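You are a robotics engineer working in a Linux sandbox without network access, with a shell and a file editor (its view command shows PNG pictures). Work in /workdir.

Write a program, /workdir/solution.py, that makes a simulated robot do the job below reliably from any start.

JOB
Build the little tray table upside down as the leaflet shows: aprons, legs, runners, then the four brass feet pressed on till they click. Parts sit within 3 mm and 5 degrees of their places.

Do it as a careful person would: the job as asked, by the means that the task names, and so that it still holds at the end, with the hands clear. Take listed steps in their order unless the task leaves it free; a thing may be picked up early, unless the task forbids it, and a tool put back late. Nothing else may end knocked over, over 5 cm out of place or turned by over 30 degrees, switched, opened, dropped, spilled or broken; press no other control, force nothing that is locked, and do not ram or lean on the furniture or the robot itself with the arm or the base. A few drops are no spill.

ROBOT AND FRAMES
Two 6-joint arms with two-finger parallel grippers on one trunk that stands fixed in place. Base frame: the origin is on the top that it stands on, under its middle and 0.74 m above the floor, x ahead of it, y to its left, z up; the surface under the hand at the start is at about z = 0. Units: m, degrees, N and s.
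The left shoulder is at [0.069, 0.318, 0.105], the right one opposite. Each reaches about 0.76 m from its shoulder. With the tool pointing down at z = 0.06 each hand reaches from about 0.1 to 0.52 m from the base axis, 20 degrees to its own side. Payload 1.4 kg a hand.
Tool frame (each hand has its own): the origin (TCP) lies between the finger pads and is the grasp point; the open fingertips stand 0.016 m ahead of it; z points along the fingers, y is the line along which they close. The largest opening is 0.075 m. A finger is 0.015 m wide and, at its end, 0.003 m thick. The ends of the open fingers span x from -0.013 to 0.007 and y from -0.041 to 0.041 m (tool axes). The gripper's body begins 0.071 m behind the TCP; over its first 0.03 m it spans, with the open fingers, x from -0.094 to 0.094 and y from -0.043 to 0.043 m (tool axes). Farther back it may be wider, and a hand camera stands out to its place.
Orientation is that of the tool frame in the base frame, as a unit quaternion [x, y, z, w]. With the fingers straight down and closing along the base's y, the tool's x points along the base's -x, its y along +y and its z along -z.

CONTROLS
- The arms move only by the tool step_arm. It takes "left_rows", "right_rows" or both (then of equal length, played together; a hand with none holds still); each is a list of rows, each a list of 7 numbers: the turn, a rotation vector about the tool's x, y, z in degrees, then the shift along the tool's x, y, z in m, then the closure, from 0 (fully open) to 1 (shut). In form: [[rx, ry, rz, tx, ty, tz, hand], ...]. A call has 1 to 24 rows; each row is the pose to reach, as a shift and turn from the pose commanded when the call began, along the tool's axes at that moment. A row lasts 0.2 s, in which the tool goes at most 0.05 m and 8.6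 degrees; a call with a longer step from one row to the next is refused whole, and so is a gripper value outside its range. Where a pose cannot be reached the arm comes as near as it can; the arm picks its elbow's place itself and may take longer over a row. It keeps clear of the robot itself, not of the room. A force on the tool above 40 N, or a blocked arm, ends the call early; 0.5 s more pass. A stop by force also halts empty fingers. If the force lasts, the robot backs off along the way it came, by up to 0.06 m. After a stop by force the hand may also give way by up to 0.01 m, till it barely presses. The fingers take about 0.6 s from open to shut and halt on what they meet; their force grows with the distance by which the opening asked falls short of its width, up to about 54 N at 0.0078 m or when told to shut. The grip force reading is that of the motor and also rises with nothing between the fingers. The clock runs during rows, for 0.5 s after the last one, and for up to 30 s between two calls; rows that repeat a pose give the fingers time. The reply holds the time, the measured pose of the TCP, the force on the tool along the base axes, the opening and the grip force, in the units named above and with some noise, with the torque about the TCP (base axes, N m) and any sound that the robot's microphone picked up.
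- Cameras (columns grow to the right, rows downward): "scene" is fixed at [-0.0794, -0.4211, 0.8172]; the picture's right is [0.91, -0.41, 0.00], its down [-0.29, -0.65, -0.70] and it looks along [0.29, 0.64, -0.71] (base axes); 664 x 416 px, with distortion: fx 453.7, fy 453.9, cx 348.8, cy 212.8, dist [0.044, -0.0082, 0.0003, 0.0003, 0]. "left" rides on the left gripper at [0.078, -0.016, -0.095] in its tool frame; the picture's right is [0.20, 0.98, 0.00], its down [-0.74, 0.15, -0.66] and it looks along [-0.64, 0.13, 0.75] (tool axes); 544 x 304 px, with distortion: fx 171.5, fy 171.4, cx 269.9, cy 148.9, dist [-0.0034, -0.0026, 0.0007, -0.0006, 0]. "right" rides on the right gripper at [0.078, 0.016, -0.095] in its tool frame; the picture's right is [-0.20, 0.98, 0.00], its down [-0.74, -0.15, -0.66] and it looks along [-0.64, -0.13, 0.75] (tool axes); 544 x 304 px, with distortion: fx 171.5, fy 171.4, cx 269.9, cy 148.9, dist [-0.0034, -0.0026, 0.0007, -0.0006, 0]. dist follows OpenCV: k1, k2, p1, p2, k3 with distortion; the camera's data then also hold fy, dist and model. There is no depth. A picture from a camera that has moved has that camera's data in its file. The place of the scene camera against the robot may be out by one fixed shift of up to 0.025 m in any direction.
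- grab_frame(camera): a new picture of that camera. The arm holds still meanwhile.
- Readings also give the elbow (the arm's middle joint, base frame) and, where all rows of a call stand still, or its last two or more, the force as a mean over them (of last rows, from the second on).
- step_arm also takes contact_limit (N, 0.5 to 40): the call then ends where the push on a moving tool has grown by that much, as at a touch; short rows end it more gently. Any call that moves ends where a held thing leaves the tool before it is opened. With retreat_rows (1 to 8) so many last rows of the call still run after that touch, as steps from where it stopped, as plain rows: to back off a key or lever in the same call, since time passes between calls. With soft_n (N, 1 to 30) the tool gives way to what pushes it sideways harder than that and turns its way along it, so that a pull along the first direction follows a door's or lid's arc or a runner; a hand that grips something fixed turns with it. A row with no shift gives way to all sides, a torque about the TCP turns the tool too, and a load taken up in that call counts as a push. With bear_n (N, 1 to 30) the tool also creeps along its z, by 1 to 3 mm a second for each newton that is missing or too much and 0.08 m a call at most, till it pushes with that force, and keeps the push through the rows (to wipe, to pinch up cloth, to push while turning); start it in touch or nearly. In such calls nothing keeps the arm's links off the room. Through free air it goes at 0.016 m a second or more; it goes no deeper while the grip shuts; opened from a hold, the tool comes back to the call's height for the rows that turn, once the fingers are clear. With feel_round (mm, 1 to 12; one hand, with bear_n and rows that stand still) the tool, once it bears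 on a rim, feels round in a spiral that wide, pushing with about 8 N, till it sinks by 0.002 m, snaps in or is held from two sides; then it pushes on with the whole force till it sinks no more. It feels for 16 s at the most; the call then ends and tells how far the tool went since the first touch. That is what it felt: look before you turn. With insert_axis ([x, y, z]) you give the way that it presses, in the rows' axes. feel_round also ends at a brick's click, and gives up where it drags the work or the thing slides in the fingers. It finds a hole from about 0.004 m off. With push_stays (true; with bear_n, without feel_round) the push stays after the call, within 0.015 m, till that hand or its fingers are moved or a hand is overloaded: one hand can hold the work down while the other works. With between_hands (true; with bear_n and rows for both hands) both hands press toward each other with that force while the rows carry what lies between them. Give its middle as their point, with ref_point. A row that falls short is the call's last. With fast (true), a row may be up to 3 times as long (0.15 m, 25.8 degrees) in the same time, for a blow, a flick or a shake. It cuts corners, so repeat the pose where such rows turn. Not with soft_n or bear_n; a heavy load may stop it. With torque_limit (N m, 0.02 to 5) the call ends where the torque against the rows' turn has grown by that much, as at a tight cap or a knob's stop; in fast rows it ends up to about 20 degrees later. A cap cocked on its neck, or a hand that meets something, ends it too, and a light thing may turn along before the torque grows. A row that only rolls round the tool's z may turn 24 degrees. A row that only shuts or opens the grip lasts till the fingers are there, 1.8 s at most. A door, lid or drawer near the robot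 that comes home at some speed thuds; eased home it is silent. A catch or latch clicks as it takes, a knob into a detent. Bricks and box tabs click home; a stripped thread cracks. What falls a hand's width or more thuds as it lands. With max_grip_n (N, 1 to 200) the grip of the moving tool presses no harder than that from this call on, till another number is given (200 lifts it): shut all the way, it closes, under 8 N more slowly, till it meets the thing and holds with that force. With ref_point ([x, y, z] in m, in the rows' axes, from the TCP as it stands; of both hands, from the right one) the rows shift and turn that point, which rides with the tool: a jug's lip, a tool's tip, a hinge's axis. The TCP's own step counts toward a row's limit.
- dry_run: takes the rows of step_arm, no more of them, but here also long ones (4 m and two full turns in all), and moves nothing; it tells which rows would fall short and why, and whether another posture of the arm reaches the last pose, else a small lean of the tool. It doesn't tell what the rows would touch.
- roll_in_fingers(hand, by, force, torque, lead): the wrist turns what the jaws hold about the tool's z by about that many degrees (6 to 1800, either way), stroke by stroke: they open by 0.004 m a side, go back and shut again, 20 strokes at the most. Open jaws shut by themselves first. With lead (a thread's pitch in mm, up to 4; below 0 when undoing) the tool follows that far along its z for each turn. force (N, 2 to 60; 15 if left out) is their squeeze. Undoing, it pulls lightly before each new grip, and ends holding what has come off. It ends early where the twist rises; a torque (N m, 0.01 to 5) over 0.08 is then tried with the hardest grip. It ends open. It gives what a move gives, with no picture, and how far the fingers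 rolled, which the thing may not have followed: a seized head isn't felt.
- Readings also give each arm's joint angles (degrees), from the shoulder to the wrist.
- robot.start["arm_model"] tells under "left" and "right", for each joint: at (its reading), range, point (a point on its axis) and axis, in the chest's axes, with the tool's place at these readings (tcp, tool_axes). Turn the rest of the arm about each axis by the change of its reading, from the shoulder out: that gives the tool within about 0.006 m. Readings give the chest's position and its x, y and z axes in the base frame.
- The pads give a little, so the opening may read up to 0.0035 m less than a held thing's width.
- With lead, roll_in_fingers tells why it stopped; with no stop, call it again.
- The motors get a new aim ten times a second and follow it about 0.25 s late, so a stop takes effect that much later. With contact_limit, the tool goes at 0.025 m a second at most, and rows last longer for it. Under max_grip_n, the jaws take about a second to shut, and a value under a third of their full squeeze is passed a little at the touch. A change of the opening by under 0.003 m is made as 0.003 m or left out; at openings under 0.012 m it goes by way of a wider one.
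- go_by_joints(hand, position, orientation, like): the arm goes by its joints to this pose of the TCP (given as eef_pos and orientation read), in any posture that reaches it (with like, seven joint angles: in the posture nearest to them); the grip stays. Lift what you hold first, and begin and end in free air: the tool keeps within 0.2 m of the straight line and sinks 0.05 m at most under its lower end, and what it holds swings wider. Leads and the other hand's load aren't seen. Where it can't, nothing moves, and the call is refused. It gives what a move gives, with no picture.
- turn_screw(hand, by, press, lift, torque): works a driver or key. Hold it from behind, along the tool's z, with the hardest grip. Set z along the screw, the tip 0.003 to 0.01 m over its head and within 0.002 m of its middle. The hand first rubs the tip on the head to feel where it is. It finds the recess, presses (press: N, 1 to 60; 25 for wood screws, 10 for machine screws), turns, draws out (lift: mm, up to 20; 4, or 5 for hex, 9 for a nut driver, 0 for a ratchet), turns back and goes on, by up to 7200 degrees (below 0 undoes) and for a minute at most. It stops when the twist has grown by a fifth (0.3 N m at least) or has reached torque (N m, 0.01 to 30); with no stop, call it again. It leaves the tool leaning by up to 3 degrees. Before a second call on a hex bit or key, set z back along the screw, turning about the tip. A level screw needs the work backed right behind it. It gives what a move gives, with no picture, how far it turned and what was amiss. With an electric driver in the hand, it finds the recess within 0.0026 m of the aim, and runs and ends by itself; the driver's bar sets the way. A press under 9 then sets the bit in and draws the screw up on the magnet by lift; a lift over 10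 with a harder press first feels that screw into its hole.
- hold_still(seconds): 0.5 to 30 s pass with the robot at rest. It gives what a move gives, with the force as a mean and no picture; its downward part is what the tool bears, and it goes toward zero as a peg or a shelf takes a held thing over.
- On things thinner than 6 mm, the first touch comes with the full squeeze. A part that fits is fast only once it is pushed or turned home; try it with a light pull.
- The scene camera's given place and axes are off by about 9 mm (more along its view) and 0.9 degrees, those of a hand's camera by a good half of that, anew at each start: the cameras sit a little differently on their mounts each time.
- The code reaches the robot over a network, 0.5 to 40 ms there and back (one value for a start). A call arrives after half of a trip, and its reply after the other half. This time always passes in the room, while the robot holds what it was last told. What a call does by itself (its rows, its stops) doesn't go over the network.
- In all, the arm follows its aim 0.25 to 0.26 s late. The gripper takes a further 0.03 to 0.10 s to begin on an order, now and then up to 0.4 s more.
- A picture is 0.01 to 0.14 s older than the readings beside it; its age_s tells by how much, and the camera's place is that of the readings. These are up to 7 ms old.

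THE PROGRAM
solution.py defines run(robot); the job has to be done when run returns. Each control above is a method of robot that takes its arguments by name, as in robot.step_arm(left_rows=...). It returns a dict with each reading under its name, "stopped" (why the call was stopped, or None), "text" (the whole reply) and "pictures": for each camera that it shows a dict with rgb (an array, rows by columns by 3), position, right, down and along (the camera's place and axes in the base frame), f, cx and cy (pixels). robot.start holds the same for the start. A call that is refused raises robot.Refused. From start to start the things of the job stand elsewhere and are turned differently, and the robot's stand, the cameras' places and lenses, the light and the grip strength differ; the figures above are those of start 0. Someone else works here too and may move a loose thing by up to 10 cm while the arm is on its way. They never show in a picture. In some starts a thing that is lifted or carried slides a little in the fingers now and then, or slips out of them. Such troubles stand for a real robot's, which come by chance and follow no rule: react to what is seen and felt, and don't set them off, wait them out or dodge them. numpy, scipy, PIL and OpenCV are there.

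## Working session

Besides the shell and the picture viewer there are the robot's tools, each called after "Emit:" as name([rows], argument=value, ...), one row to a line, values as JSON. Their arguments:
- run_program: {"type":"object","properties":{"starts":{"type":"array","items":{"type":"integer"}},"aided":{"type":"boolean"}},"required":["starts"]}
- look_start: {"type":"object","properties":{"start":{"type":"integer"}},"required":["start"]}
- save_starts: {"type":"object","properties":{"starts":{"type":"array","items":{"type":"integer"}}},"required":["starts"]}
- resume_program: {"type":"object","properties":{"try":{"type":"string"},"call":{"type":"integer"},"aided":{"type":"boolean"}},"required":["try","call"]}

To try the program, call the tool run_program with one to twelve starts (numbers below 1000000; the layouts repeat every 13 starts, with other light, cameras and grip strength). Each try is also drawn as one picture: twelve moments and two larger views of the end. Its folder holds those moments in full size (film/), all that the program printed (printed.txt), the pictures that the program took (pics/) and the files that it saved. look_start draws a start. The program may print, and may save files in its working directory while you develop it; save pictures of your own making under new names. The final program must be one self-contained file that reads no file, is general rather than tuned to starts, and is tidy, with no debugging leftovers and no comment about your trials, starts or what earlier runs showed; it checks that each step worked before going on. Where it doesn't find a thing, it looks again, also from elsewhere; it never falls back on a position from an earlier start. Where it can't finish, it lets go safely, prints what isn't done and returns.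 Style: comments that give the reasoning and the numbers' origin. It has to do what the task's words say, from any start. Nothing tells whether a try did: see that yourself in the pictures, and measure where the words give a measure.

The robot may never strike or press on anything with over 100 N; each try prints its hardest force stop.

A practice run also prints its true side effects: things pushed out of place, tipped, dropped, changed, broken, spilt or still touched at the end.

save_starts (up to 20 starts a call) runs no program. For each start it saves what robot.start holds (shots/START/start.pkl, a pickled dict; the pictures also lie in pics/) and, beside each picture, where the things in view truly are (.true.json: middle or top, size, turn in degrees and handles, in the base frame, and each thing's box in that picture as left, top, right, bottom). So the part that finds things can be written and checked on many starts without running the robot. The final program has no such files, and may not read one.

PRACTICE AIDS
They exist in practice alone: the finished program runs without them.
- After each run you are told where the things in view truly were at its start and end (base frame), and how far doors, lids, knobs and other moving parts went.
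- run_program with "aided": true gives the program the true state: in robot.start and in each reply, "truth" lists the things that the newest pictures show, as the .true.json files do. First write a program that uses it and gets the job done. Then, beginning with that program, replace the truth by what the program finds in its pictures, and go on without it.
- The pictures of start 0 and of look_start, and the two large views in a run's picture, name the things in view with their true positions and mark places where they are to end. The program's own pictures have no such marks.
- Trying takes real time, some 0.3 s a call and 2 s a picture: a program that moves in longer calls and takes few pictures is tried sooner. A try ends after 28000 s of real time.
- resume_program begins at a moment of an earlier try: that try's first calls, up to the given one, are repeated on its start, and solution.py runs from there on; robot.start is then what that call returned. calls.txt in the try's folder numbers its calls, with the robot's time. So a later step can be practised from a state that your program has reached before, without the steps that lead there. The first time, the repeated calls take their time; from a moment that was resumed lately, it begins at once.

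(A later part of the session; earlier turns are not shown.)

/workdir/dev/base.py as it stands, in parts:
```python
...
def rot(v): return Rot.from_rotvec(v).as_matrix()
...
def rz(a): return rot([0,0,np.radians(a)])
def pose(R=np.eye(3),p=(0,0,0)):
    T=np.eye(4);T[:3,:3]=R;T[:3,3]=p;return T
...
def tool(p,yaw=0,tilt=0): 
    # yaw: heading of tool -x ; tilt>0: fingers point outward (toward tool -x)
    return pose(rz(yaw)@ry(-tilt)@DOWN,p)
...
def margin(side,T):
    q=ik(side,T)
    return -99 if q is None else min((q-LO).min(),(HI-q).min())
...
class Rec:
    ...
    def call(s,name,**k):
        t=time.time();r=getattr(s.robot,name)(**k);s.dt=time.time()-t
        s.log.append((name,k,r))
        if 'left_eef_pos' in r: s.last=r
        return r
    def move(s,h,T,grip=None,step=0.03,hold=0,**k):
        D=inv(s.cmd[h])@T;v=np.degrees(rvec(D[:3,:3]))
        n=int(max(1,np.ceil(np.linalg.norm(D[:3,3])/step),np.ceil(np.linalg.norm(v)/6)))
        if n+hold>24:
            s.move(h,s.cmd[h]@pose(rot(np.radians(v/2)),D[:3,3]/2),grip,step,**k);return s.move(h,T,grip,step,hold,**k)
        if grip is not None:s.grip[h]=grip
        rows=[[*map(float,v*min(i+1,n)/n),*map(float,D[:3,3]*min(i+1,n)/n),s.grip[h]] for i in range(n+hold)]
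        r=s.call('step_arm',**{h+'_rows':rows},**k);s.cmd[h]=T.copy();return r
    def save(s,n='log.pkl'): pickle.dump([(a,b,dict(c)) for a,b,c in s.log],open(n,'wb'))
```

```bash
cd /workdir; cat > dev/mont.py <<'E'
import sys,cv2,numpy as np,os
out=sys.argv[1];cols=int(sys.argv[2]);sc=float(sys.argv[3])
ims=[]
for f in sys.argv[4:]:
    im=cv2.imread(f);im=cv2.resize(im,None,fx=sc,fy=sc,interpolation=cv2.INTER_CUBIC if sc>1 else cv2.INTER_AREA)
    cv2.putText(im,os.path.basename(f)[:-4],(3,14),0,0.5,(0,255,255),1);ims.append(im)
H=max(i.shape[0] for i in ims);W=max(i.shape[1] for i in ims)
ims=[cv2.copyMakeBorder(i,0,H-i.shape[0],0,W-i.shape[1],0) for i in ims]
while len(ims)%cols: ims.append(ims[0]*0)
cv2.imwrite(out,np.vstack([np.hstack(ims[i:i+cols]) for i in range(0,len(ims),cols)]))
E
python3 dev/mont.py pics/a.png 3 1 runs/003_start0/pics/0{03,06,08,10,12,14,17,19,21,24,28,30}_left.png; cat runs/003_start0/calls.txt | tr '\n' ';'
```

```text
1 1.2 s step_arm;2 3.1 s step_arm;3 3.1 s grab_frame;4 5.0 s step_arm;5 5.0 s grab_frame;6 6.2 s step_arm;7 6.2 s grab_frame;8 7.1 s step_arm;9 7.2 s grab_frame;10 8.3 s step_arm;11 8.3 s grab_frame;12 9.6 s step_arm;13 9.7 s grab_frame;14 11.4 s step_arm;15 11.4 s grab_frame;16 12.7 s step_arm;17 12.8 s grab_frame;18 16.3 s step_arm;19 16.3 s grab_frame;20 17.6 s step_arm;21 17.6 s grab_frame;22 21.0 s step_arm;23 24.3 s step_arm;24 24.3 s grab_frame;25 28.8 s step_arm;26 28.8 s grab_frame;27 30.1 s step_arm;
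```

View /workdir/pics/a.png

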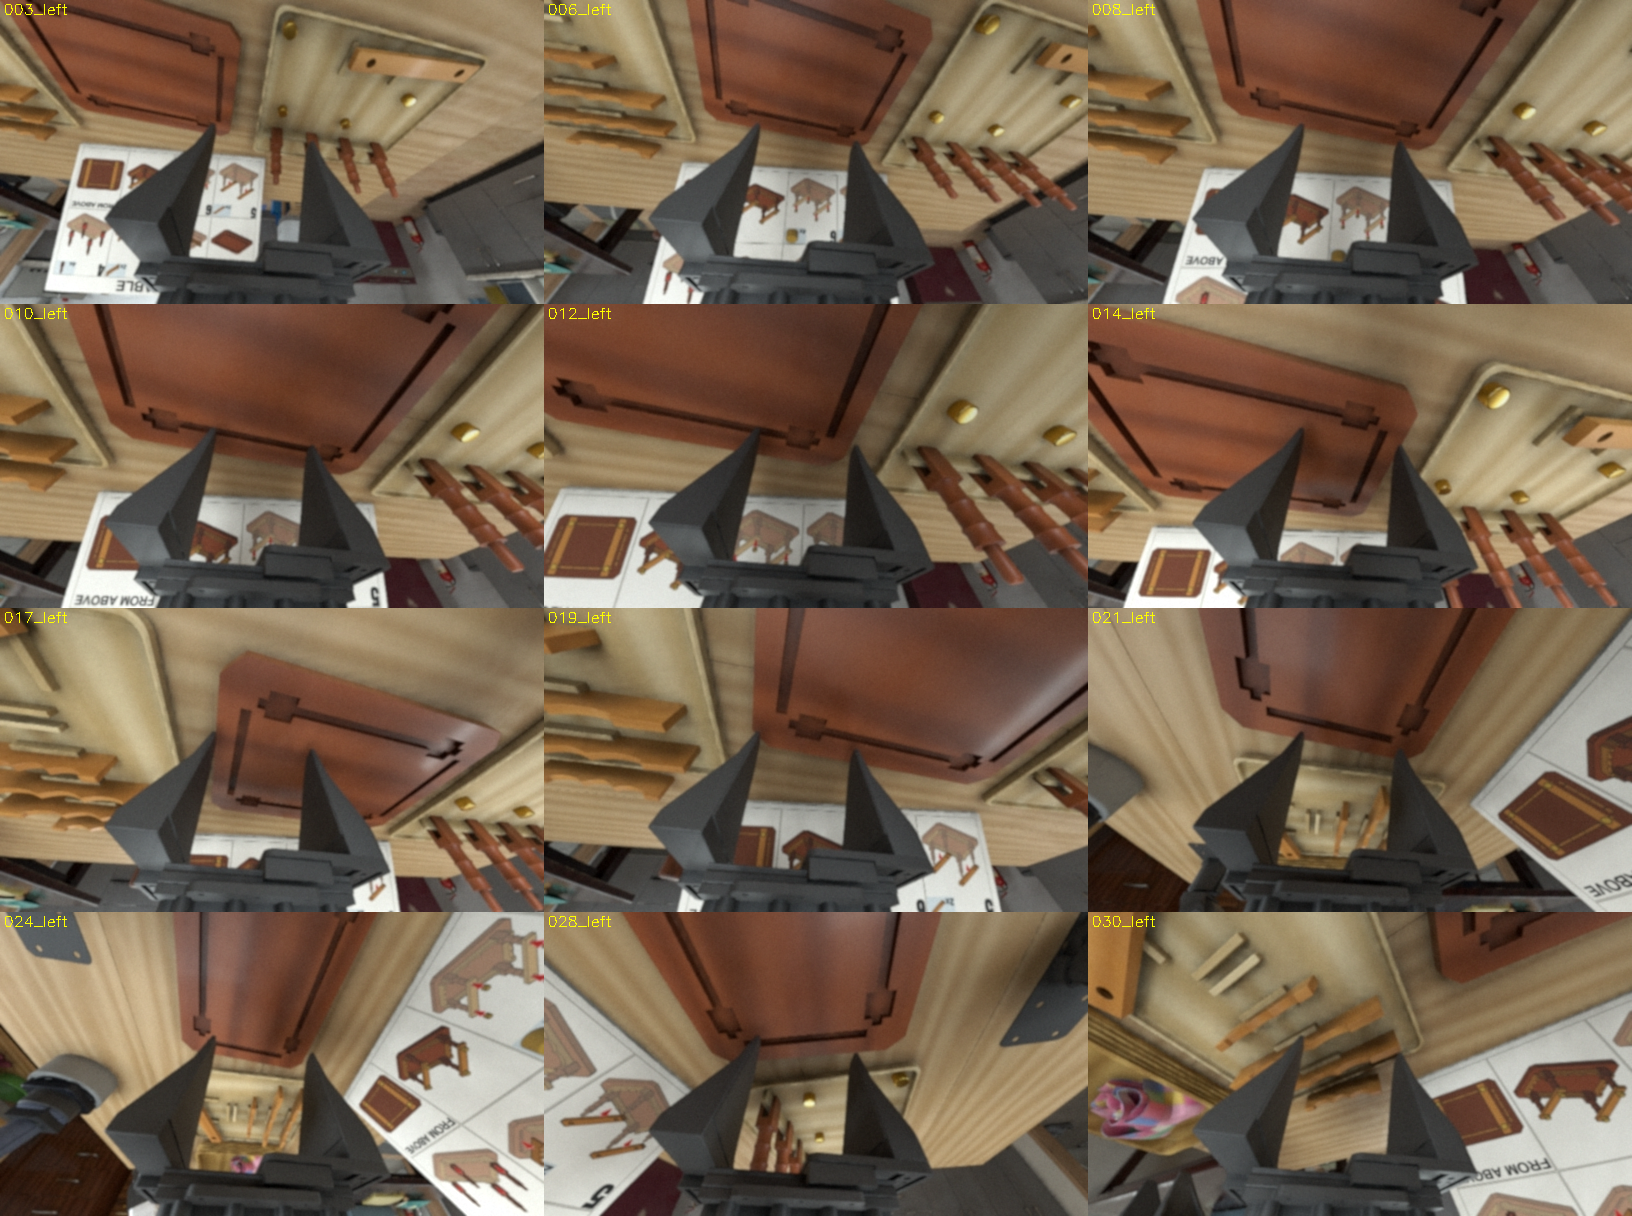

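```bash
cd /workdir/dev && cat > e2.py <<'E'
def run(robot):
    R=Rec(robot)
    def go(h,T,pic=True,**k):
        m=margin(h,T)
        if m<0: print('skip',T[:3,3],m);return
        r=R.move(h,T,**k)
        if r['stopped']: print(r['stopped'])
        if pic: r=R.call('grab_frame',camera=h)
        return r
    h='right'
    go(h,tool([0.25,-0.45,0.15],-20,10))
    go(h,tool([0.33,-0.25,0.15],0,5))
    go(h,tool([0.33,-0.2,0.10],-12,0))
    go(h,tool([0.29,-0.2,0.07],-12,0))
    go(h,tool([0.29,-0.14,0.045],-12,0))
    go(h,tool([0.27,-0.25,0.045],-12,0))
    go(h,tool([0.36,-0.27,0.045],-12,0))
    go(h,tool([0.39,-0.17,0.045],10,0))
    go(h,tool([0.39,-0.17,0.08],40,0))
    go(h,tool([0.33,-0.11,0.08],78,0))
    go(h,tool([0.33,-0.11,0.045],78,0))
    go(h,tool([0.25,-0.09,0.045],78,0))
    go(h,tool([0.39,-0.13,0.045],78,0))
    go(h,tool([0.33,-0.2,0.12],40,0),False)
    go(h,tool([0.42,-0.22,0.14],10,40))
    go(h,tool([0.33,-0.3,0.12],-40,0))
    go(h,tool([0.31,-0.29,0.06],-102,0))
    go(h,tool([0.37,-0.33,0.06],-102,0))
    go(h,tool([0.36,-0.43,0.09],-90,0))
    go(h,tool([0.36,-0.5,0.065],-90,0))
    go(h,tool([0.38,-0.465,0.08],-40,0))
    go(h,tool([0.38,-0.465,0.07],0,0))
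    go(h,tool([0.42,-0.465,0.065],0,25))
    go(h,tool([0.50,-0.465,0.065],0,25))
    go(h,tool([0.33,-0.465,0.07],0,25))
    go(h,tool([0.3,-0.465,0.13],0,0))
    h='left'
    go(h,tool([0.36,0.33,0.13],0,10),False)
    go(h,tool([0.28,0.33,0.13],0,20),False)
    go(h,tool([0.28,0.2,0.10],0,25))
    go(h,tool([0.325,0.181,0.06],0,30))
    go(h,tool([0.325,0.16,0.06],0,30))
    go(h,tool([0.325,0.16,0.11],0,40))
    go(h,tool([0.32,0.16,0.11],0,15))
    go(h,tool([0.28,0.181,0.04],0,0))
    go(h,tool([0.33,0.2,0.045],0,0),False) if 0 else None
    go(h,tool([0.28,0.2,0.14],0,10),False)
    go(h,tool([0.28,0.33,0.14],-20,10),False)
    go(h,tool([0.365,0.33,0.12],-90,10))
    go(h,tool([0.365,0.295,0.06],-90,25))
    go(h,tool([0.35,0.295,0.06],-90,25))
    go(h,tool([0.38,0.295,0.10],-90,30))
    go(h,tool([0.3,0.33,0.14],-60,10),False)
    go(h,tool([0.22,0.1,0.13],-40,10))
    go(h,tool([0.2,0.0,0.08],-36,0))
    go(h,tool([0.19,-0.0,0.06],-36,0))
    go(h,tool([0.16,-0.0,0.06],-126,0))
    R.save()
E
cat base.py e2.py > ../solution.py
```

```text
(no output)
```

Emit:
run_program(starts=[2], aided=true)

```text
start 2: the program ran to its end; ended at 69 s after 84 calls; force stops 0; side effects: none; picture: runs/004_start2/film.png
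truly, at the start (base frame, m): tray table top middle [0.315, -0.204, 0.009], turned -12.0 degrees; long apron middle [0.36, -0.465, 0.021], turned -90.0 degrees; short apron middle [0.27, -0.465, 0.021], turned -90.0 degrees; foot runner middle [0.163, 0.016, 0.017], turned 54.0 degrees; long apron middle [0.405, -0.465, 0.021], turned -90.0 degrees; short apron middle [0.475, -0.461, 0.016], turned -89.0 degrees; foot runner middle [0.163, -0.474, 0.017], turned 157.0 degrees; forked leg middle [0.367, 0.251, 0.064], turned -90.0 degrees; forked leg middle [0.367, 0.181, 0.064], turned -90.0 degrees; forked leg middle [0.368, 0.111, 0.064], turned -90.0 degrees; forked leg middle [0.368, 0.041, 0.064], turned -90.0 degrees; brass foot middle [0.404, 0.245, 0.012], turned 163.0 degrees; brass foot middle [0.328, 0.093, 0.012], turned -5.0 degrees; brass foot middle [0.313, 0.19, 0.012], turned -62.0 degrees; brass foot middle [0.464, 0.066, 0.007], turned 39.0 degrees; apron tray middle [0.31, -0.465, 0.008], turned -90.0 degrees
truly, at the end (base frame, m): tray table top middle [0.315, -0.204, 0.009], turned -12.0 degrees; long apron middle [0.36, -0.465, 0.021], turned -90.0 degrees; short apron middle [0.27, -0.465, 0.021], turned -90.0 degrees; foot runner middle [0.163, 0.016, 0.017], turned 54.0 degrees; long apron middle [0.405, -0.465, 0.021], turned -90.0 degrees; short apron middle [0.475, -0.461, 0.016], turned -89.0 degrees; foot runner middle [0.163, -0.474, 0.017], turned 157.0 degrees; forked leg middle [0.367, 0.251, 0.064], turned -90.0 degrees; forked leg middle [0.367, 0.181, 0.064], turned -90.0 degrees; forked leg middle [0.368, 0.041, 0.064], turned -90.0 degrees; brass foot middle [0.313, 0.19, 0.012], turned -62.0 degrees; apron tray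 middle [0.31, -0.465, 0.008], turned -90.0 degrees; leg tray middle [0.302, 0.145, 0.012], turned -90.0 degrees; patchwork cloth middle [0.329, -0.733, 0.024], its own corners [[0.332, -0.745, 0.006], [0.3, -0.849, 0.006], [0.359, -0.696, 0.031], [0.298, -0.68, 0.014]], 15% lying open; flat bamboo basket middle [0.305, -0.745, 0.018], turned -90.0 degrees; tray table leaflet middle [0.592, -0.102, 0.133], turned -88.0 degrees
```

```bash
cd /workdir; ls runs/004_start2; cat runs/004_start2/printed.txt; F=(runs/004_start2/pics/*_right.png); echo ${#F[@]}; python3 dev/mont.py pics/a.png 3 1 ${F[@]:3:3} ${F[@]:11:1} ${F[@]:14:1} ${F[@]:18:7};  F=(runs/004_start2/pics/*_left.png); echo ${#F[@]}; python3 dev/mont.py pics/b.png 3 1 ${F[@]:2:12}
```

```text
calls.txt
film
film.png
log.pkl
pics
printed.txt
solution.py
26
15
```

View /workdir/pics/a.png

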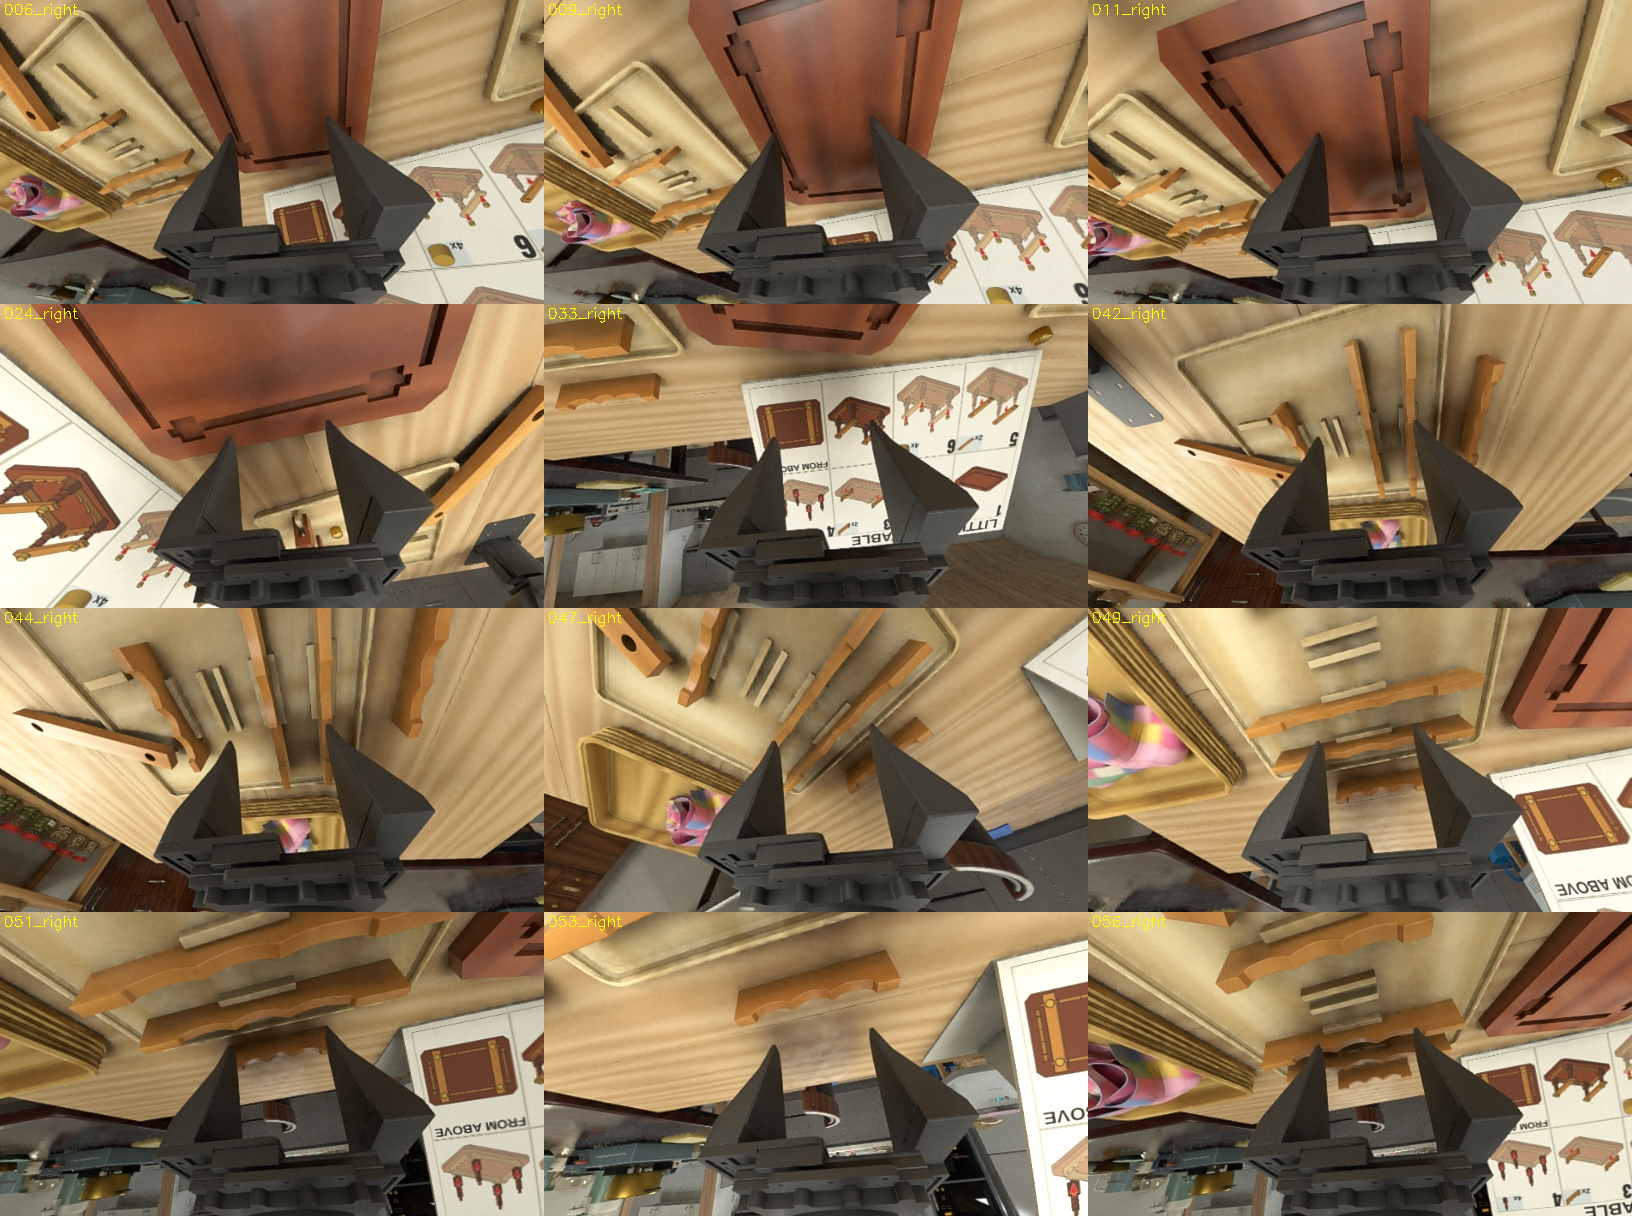

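View /workdir/pics/b.png

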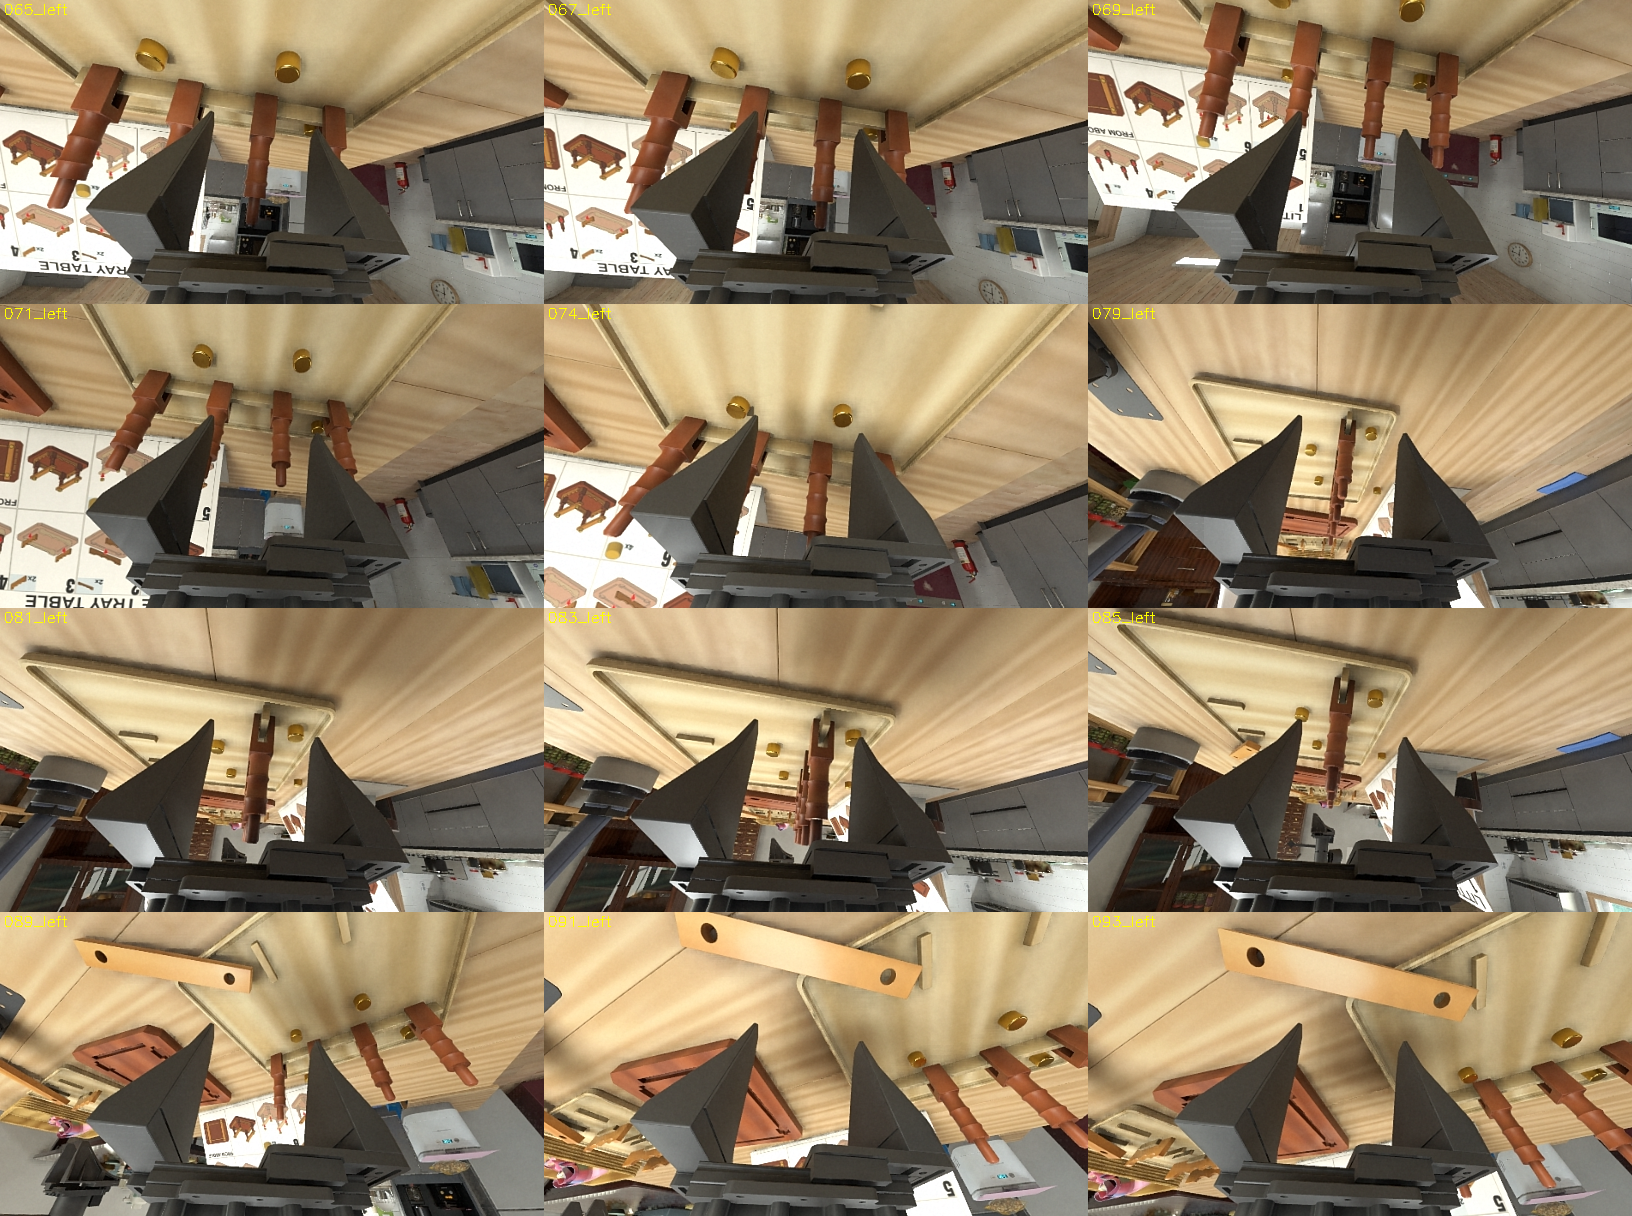

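```bash
cd /workdir; cat > dev/crop.py <<'E'
import sys,cv2,numpy as np
out=sys.argv[1];cols=int(sys.argv[2]);ims=[]
for a in sys.argv[3:]:
    f,b=a.split('@');x,y,w,h,sc=map(float,b.split(','));x,y,w,h=map(int,(x,y,w,h))
    ims.append(cv2.resize(cv2.imread(f)[y:y+h,x:x+w],None,fx=sc,fy=sc,interpolation=cv2.INTER_CUBIC))
H=max(i.shape[0] for i in ims);W=max(i.shape[1] for i in ims)
ims=[cv2.copyMakeBorder(i,0,H-i.shape[0],0,W-i.shape[1],0) for i in ims]
while len(ims)%cols: ims.append(ims[0]*0)
cv2.imwrite(out,np.vstack([np.hstack(ims[i:i+cols]) for i in range(0,len(ims),cols)]))
E
P=runs/004_start2/pics; python3 dev/crop.py pics/a.png 3 $P/065_left.png@30,30,150,190,3.3 $P/081_left.png@200,80,130,165,3.8 $P/011_right.png@230,0,120,150,4.2 $P/024_right.png@340,0,130,130,3.8 $P/053_right.png@180,20,190,110,2.6 $P/091_left.png@280,20,220,130,2.3
```

```text
(no output)
```

View /workdir/pics/a.png

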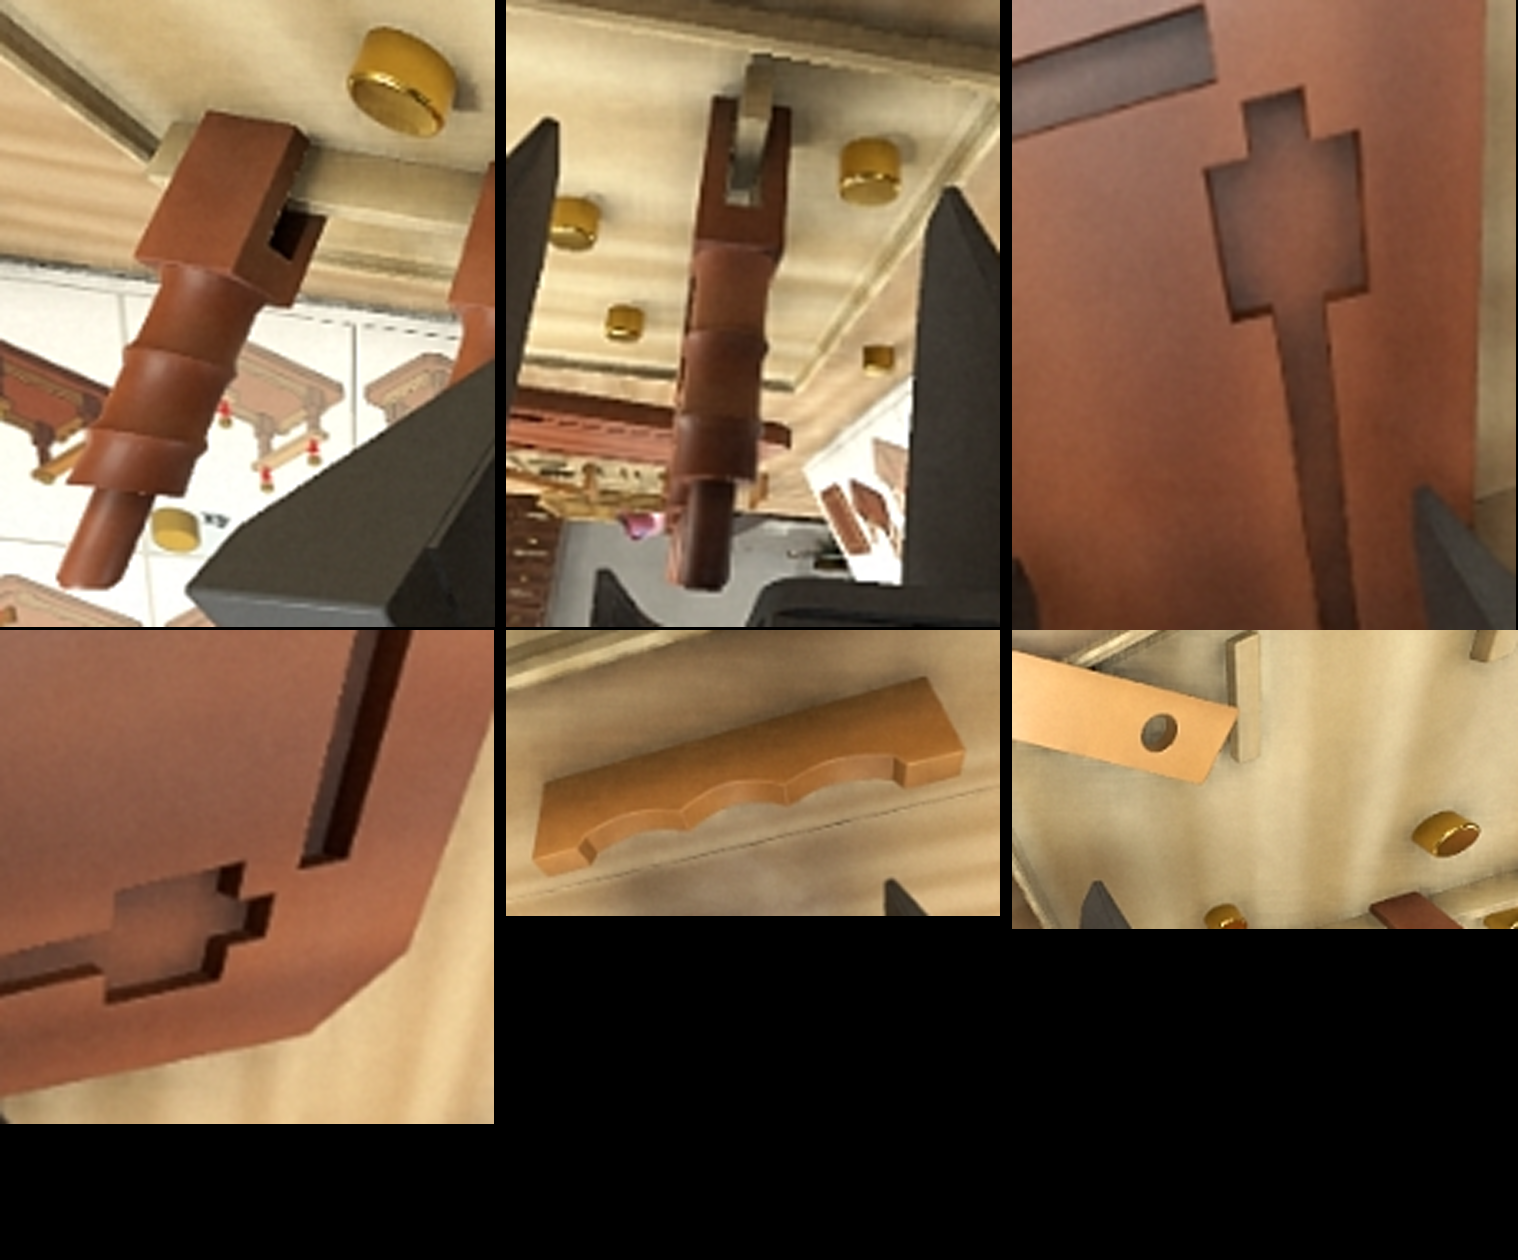

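```bash
cd /workdir/dev && cat > m1.py <<'E'
from base import *
from scipy.optimize import least_squares
from scipy.ndimage import map_coordinates
def load(run):
    log=pickle.load(open(f'../runs/{run}/log.pkl','rb'));out=[];last=None
    for i,(n,k,r) in enumerate(log):
        if 'left_eef_pos' in r: last=r
        if n=='grab_frame':
            c=k['camera'];out.append(dict(i=i,cam=c,pic=r['pictures'][c],r=last,truth=r.get('truth')))
    return out
def campose(p):
    R=np.array([p['right'],p['down'],p['along']]).T;u,_,v=np.linalg.svd(R);return pose(u@v,p['position'])
def proj(p,C,X):
    Y=(X-C[:3,3])@C[:3,:3];z=np.maximum(Y[...,2],1e-3);x=Y[...,0]/z;y=Y[...,1]/z
    k1,k2,p1,p2,k3=p['dist'];r=np.minimum(x*x+y*y,4);s=1+k1*r+k2*r*r
    return np.stack([p['f']*(x*s+2*p1*x*y+p2*(r+2*x*x))+p['cx'],p['fy']*(y*s+p1*(r+2*y*y)+2*p2*x*y)+p['cy']],-1)
def delta(v): return pose(rot(v[:3]),v[3:])
def rectify(p,C,O,xr,yr,res,z=0):
    gx,gy=np.meshgrid(np.arange(*xr,res),np.arange(*yr,res));X=np.stack([gx,gy,gx*0+z],-1)@O[:3,:3].T+O[:3,3]
    u=proj(p,C,X).astype(np.float32);return cv2.remap(p['rgb'],u[...,0],u[...,1],cv2.INTER_CUBIC)
def seg(poly,z,step=0.003,trim=0.002,closed=True):
    P=[];T=[];I=[]
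    for i in range(len(poly)-(not closed)):
        a=np.array(poly[i]);b=np.array(poly[(i+1)%len(poly)]);L=np.linalg.norm(b-a);t=(b-a)/L
        n=max(1,int((L-2*trim)/step)+1)
        for s in (np.linspace(trim,L-trim,n) if n>1 else [L/2]): P.append([*(a+t*s),z]);T.append([*t,0]);I.append(i)
    return np.array(P),np.array(T),np.array(I)
def measure(p,C,X,T,feat,rng,mask):
    # signed edges: feat rises along the normal (T rotated -90 about z)
    u=proj(p,C,X);t=proj(p,C,X+T*1e-3)-u;t/=np.linalg.norm(t,axis=1,keepdims=True)+1e-9
    n=np.stack([t[:,1],-t[:,0]],1);o=proj(p,C,X+np.cross(T,[0,0,1])*1e-3)-u;n*=np.sign((n*o).sum(1))[:,None]
    s=np.arange(-rng-1,rng+1.01,0.5);Q=u[:,None]+n[:,None]*s[None,:,None]
    f=sum(map_coordinates(feat,[(Q+t[:,None]*k)[...,1],(Q+t[:,None]*k)[...,0]],order=1,mode='nearest') for k in(-1,0,1))/3
    g=f[:,2:]-f[:,:-2];j=g[:,1:-1].argmax(1)+1;a=np.arange(len(u));gm,g0,gp=g[a,j-1],g[a,j],g[a,j+1]
    d=s[1:-1][j]+0.5*np.clip((gm-gp)/(2*(gm-2*g0+gp)-1e-9),-1,1)
    H,W=feat.shape;ok=(u[:,0]>3)&(u[:,0]<W-4)&(u[:,1]>3)&(u[:,1]<H-4)&(((X-C[:3,3])@C[:3,2])>0.02)
    m=u+n*d[:,None];ok&=~mask[np.clip(m[:,1],0,H-1).astype(int),np.clip(m[:,0],0,W-1).astype(int)]
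    return m,n,g0,ok
def feats(p):
    im=cv2.GaussianBlur(p['rgb'].astype(np.float32),(0,0),0.7);L=np.log(im+8)
    gray=(L[...,0]-L[...,2]<0.25)&(im.max(2)<130);gray=cv2.morphologyEx(gray.astype(np.uint8),cv2.MORPH_OPEN,np.ones((3,3)))
    return L,im,cv2.dilate(gray,np.ones((7,7)))>0
if __name__=='__main__':
    V=load('004_start2');O=pose(rz(-12),[0.315,-0.204,0])
    c=0.015;a,b=0.13,0.095
    P,T,I=seg([(a,-b+c),(a,b-c),(a-c,b),(-a+c,b),(-a,b-c),(-a,-b+c),(-a+c,-b),(a-c,-b)],0.018)
    k=I%2==0;X=P[k]@O[:3,:3].T+O[:3,3];T=T[k]@O[:3,:3].T
    ims=[]
    for v in V[:17]:
        p=v['pic'];C0=campose(p);C=C0.copy();L,im,mask=feats(p);f=L[...,1]*2-L[...,0]
        for rng in (20,12,6,3,2):
            m,n,g,ok=measure(p,C,X,T,f,rng,mask);ok&=g>0.04
            x=least_squares(lambda x:np.r_[((proj(p,C0@delta(x),X[ok])-m[ok])*n[ok]).sum(1),x[:3]*10,x[3:]*50],np.zeros(6),loss='soft_l1',f_scale=0.5)
            C=C0@delta(x.x)
        print(v['i'],ok.sum(),np.degrees(C0[:3,:3]@x.x[:3]),(C-C0)[:3,3]*1000,np.median(np.abs(x.fun)))
        if v['i'] in(6,10,12,22):ims.append(rectify(p,C,O,(-0.15,0.15),(-0.11,0.11),0.0004,0.018))
    cv2.imwrite('../pics/a.png',np.vstack([np.hstack(ims[:2]),np.hstack(ims[2:4])])[...,::-1])
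E
python3 m1.py
```

```text
2 69 [  6.8332 -14.2278   9.4066] [-72.8087 -71.8656 -52.0756] 0.2894019495085969
4 89 [-3.4567  0.2021 -3.5609] [15.2933 29.383  -4.4681] 0.07394525467773569
6 144 [-6.323  -6.3363 -4.5132] [ -5.1244  34.6635 -21.6345] 0.08250940987579503
8 123 [-5.5492 -4.4365 -4.7006] [  1.4139  33.2245 -19.7948] 0.09441809121126299
10 167 [-4.3028 -4.3071 -2.0185] [ -5.3647  18.2313 -14.0981] 0.09024905794742061
12 171 [-16.9262   6.3575  -1.7498] [-9.5191 63.2329 30.6507] 0.0664098737633258
14 97 [-0.2601 -8.7492  2.8193] [-23.4654 -12.6302  -8.5187] 0.07425827168869346
16 98 [-6.1087 -4.057  -4.3471] [11.4246 25.4357 -5.2853] 0.05436554429976859
18 86 [-4.793   0.5439 -2.9571] [22.0061 21.5175  8.0751] 0.06479671524366942
20 98 [-3.3456  2.6224 -1.5086] [ 8.1786 11.1137 21.0856] 0.04678575255709584
22 72 [13.9471 -5.1387 -4.1291] [-21.8935 -10.1725 -25.7913] 0.13131458525500594
24 81 [ 2.0076 -1.4447 -2.4595] [-6.6303  6.9689 -5.8567] 0.058262419107076746
26 92 [-2.7429  2.7741 -1.2955] [10.9415 11.752  17.4814] 0.05689550373871891
29 49 [-0.5508  0.0546 -0.5067] [ 0.0711 -2.5001 -1.3918] 0.08757906449489995
31 67 [16.2848  9.2191  8.3637] [ 61.8754 -67.9194 -18.4121] 0.09146909275062146
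33 128 [-0.7324  3.6003 -1.0235] [ 0.6981  3.1423 -2.3329] 0.07183103559666333
35 110 [-1.7122  1.8423 -0.2501] [-6.9376 17.651  14.1124] 0.12119648691876797
```

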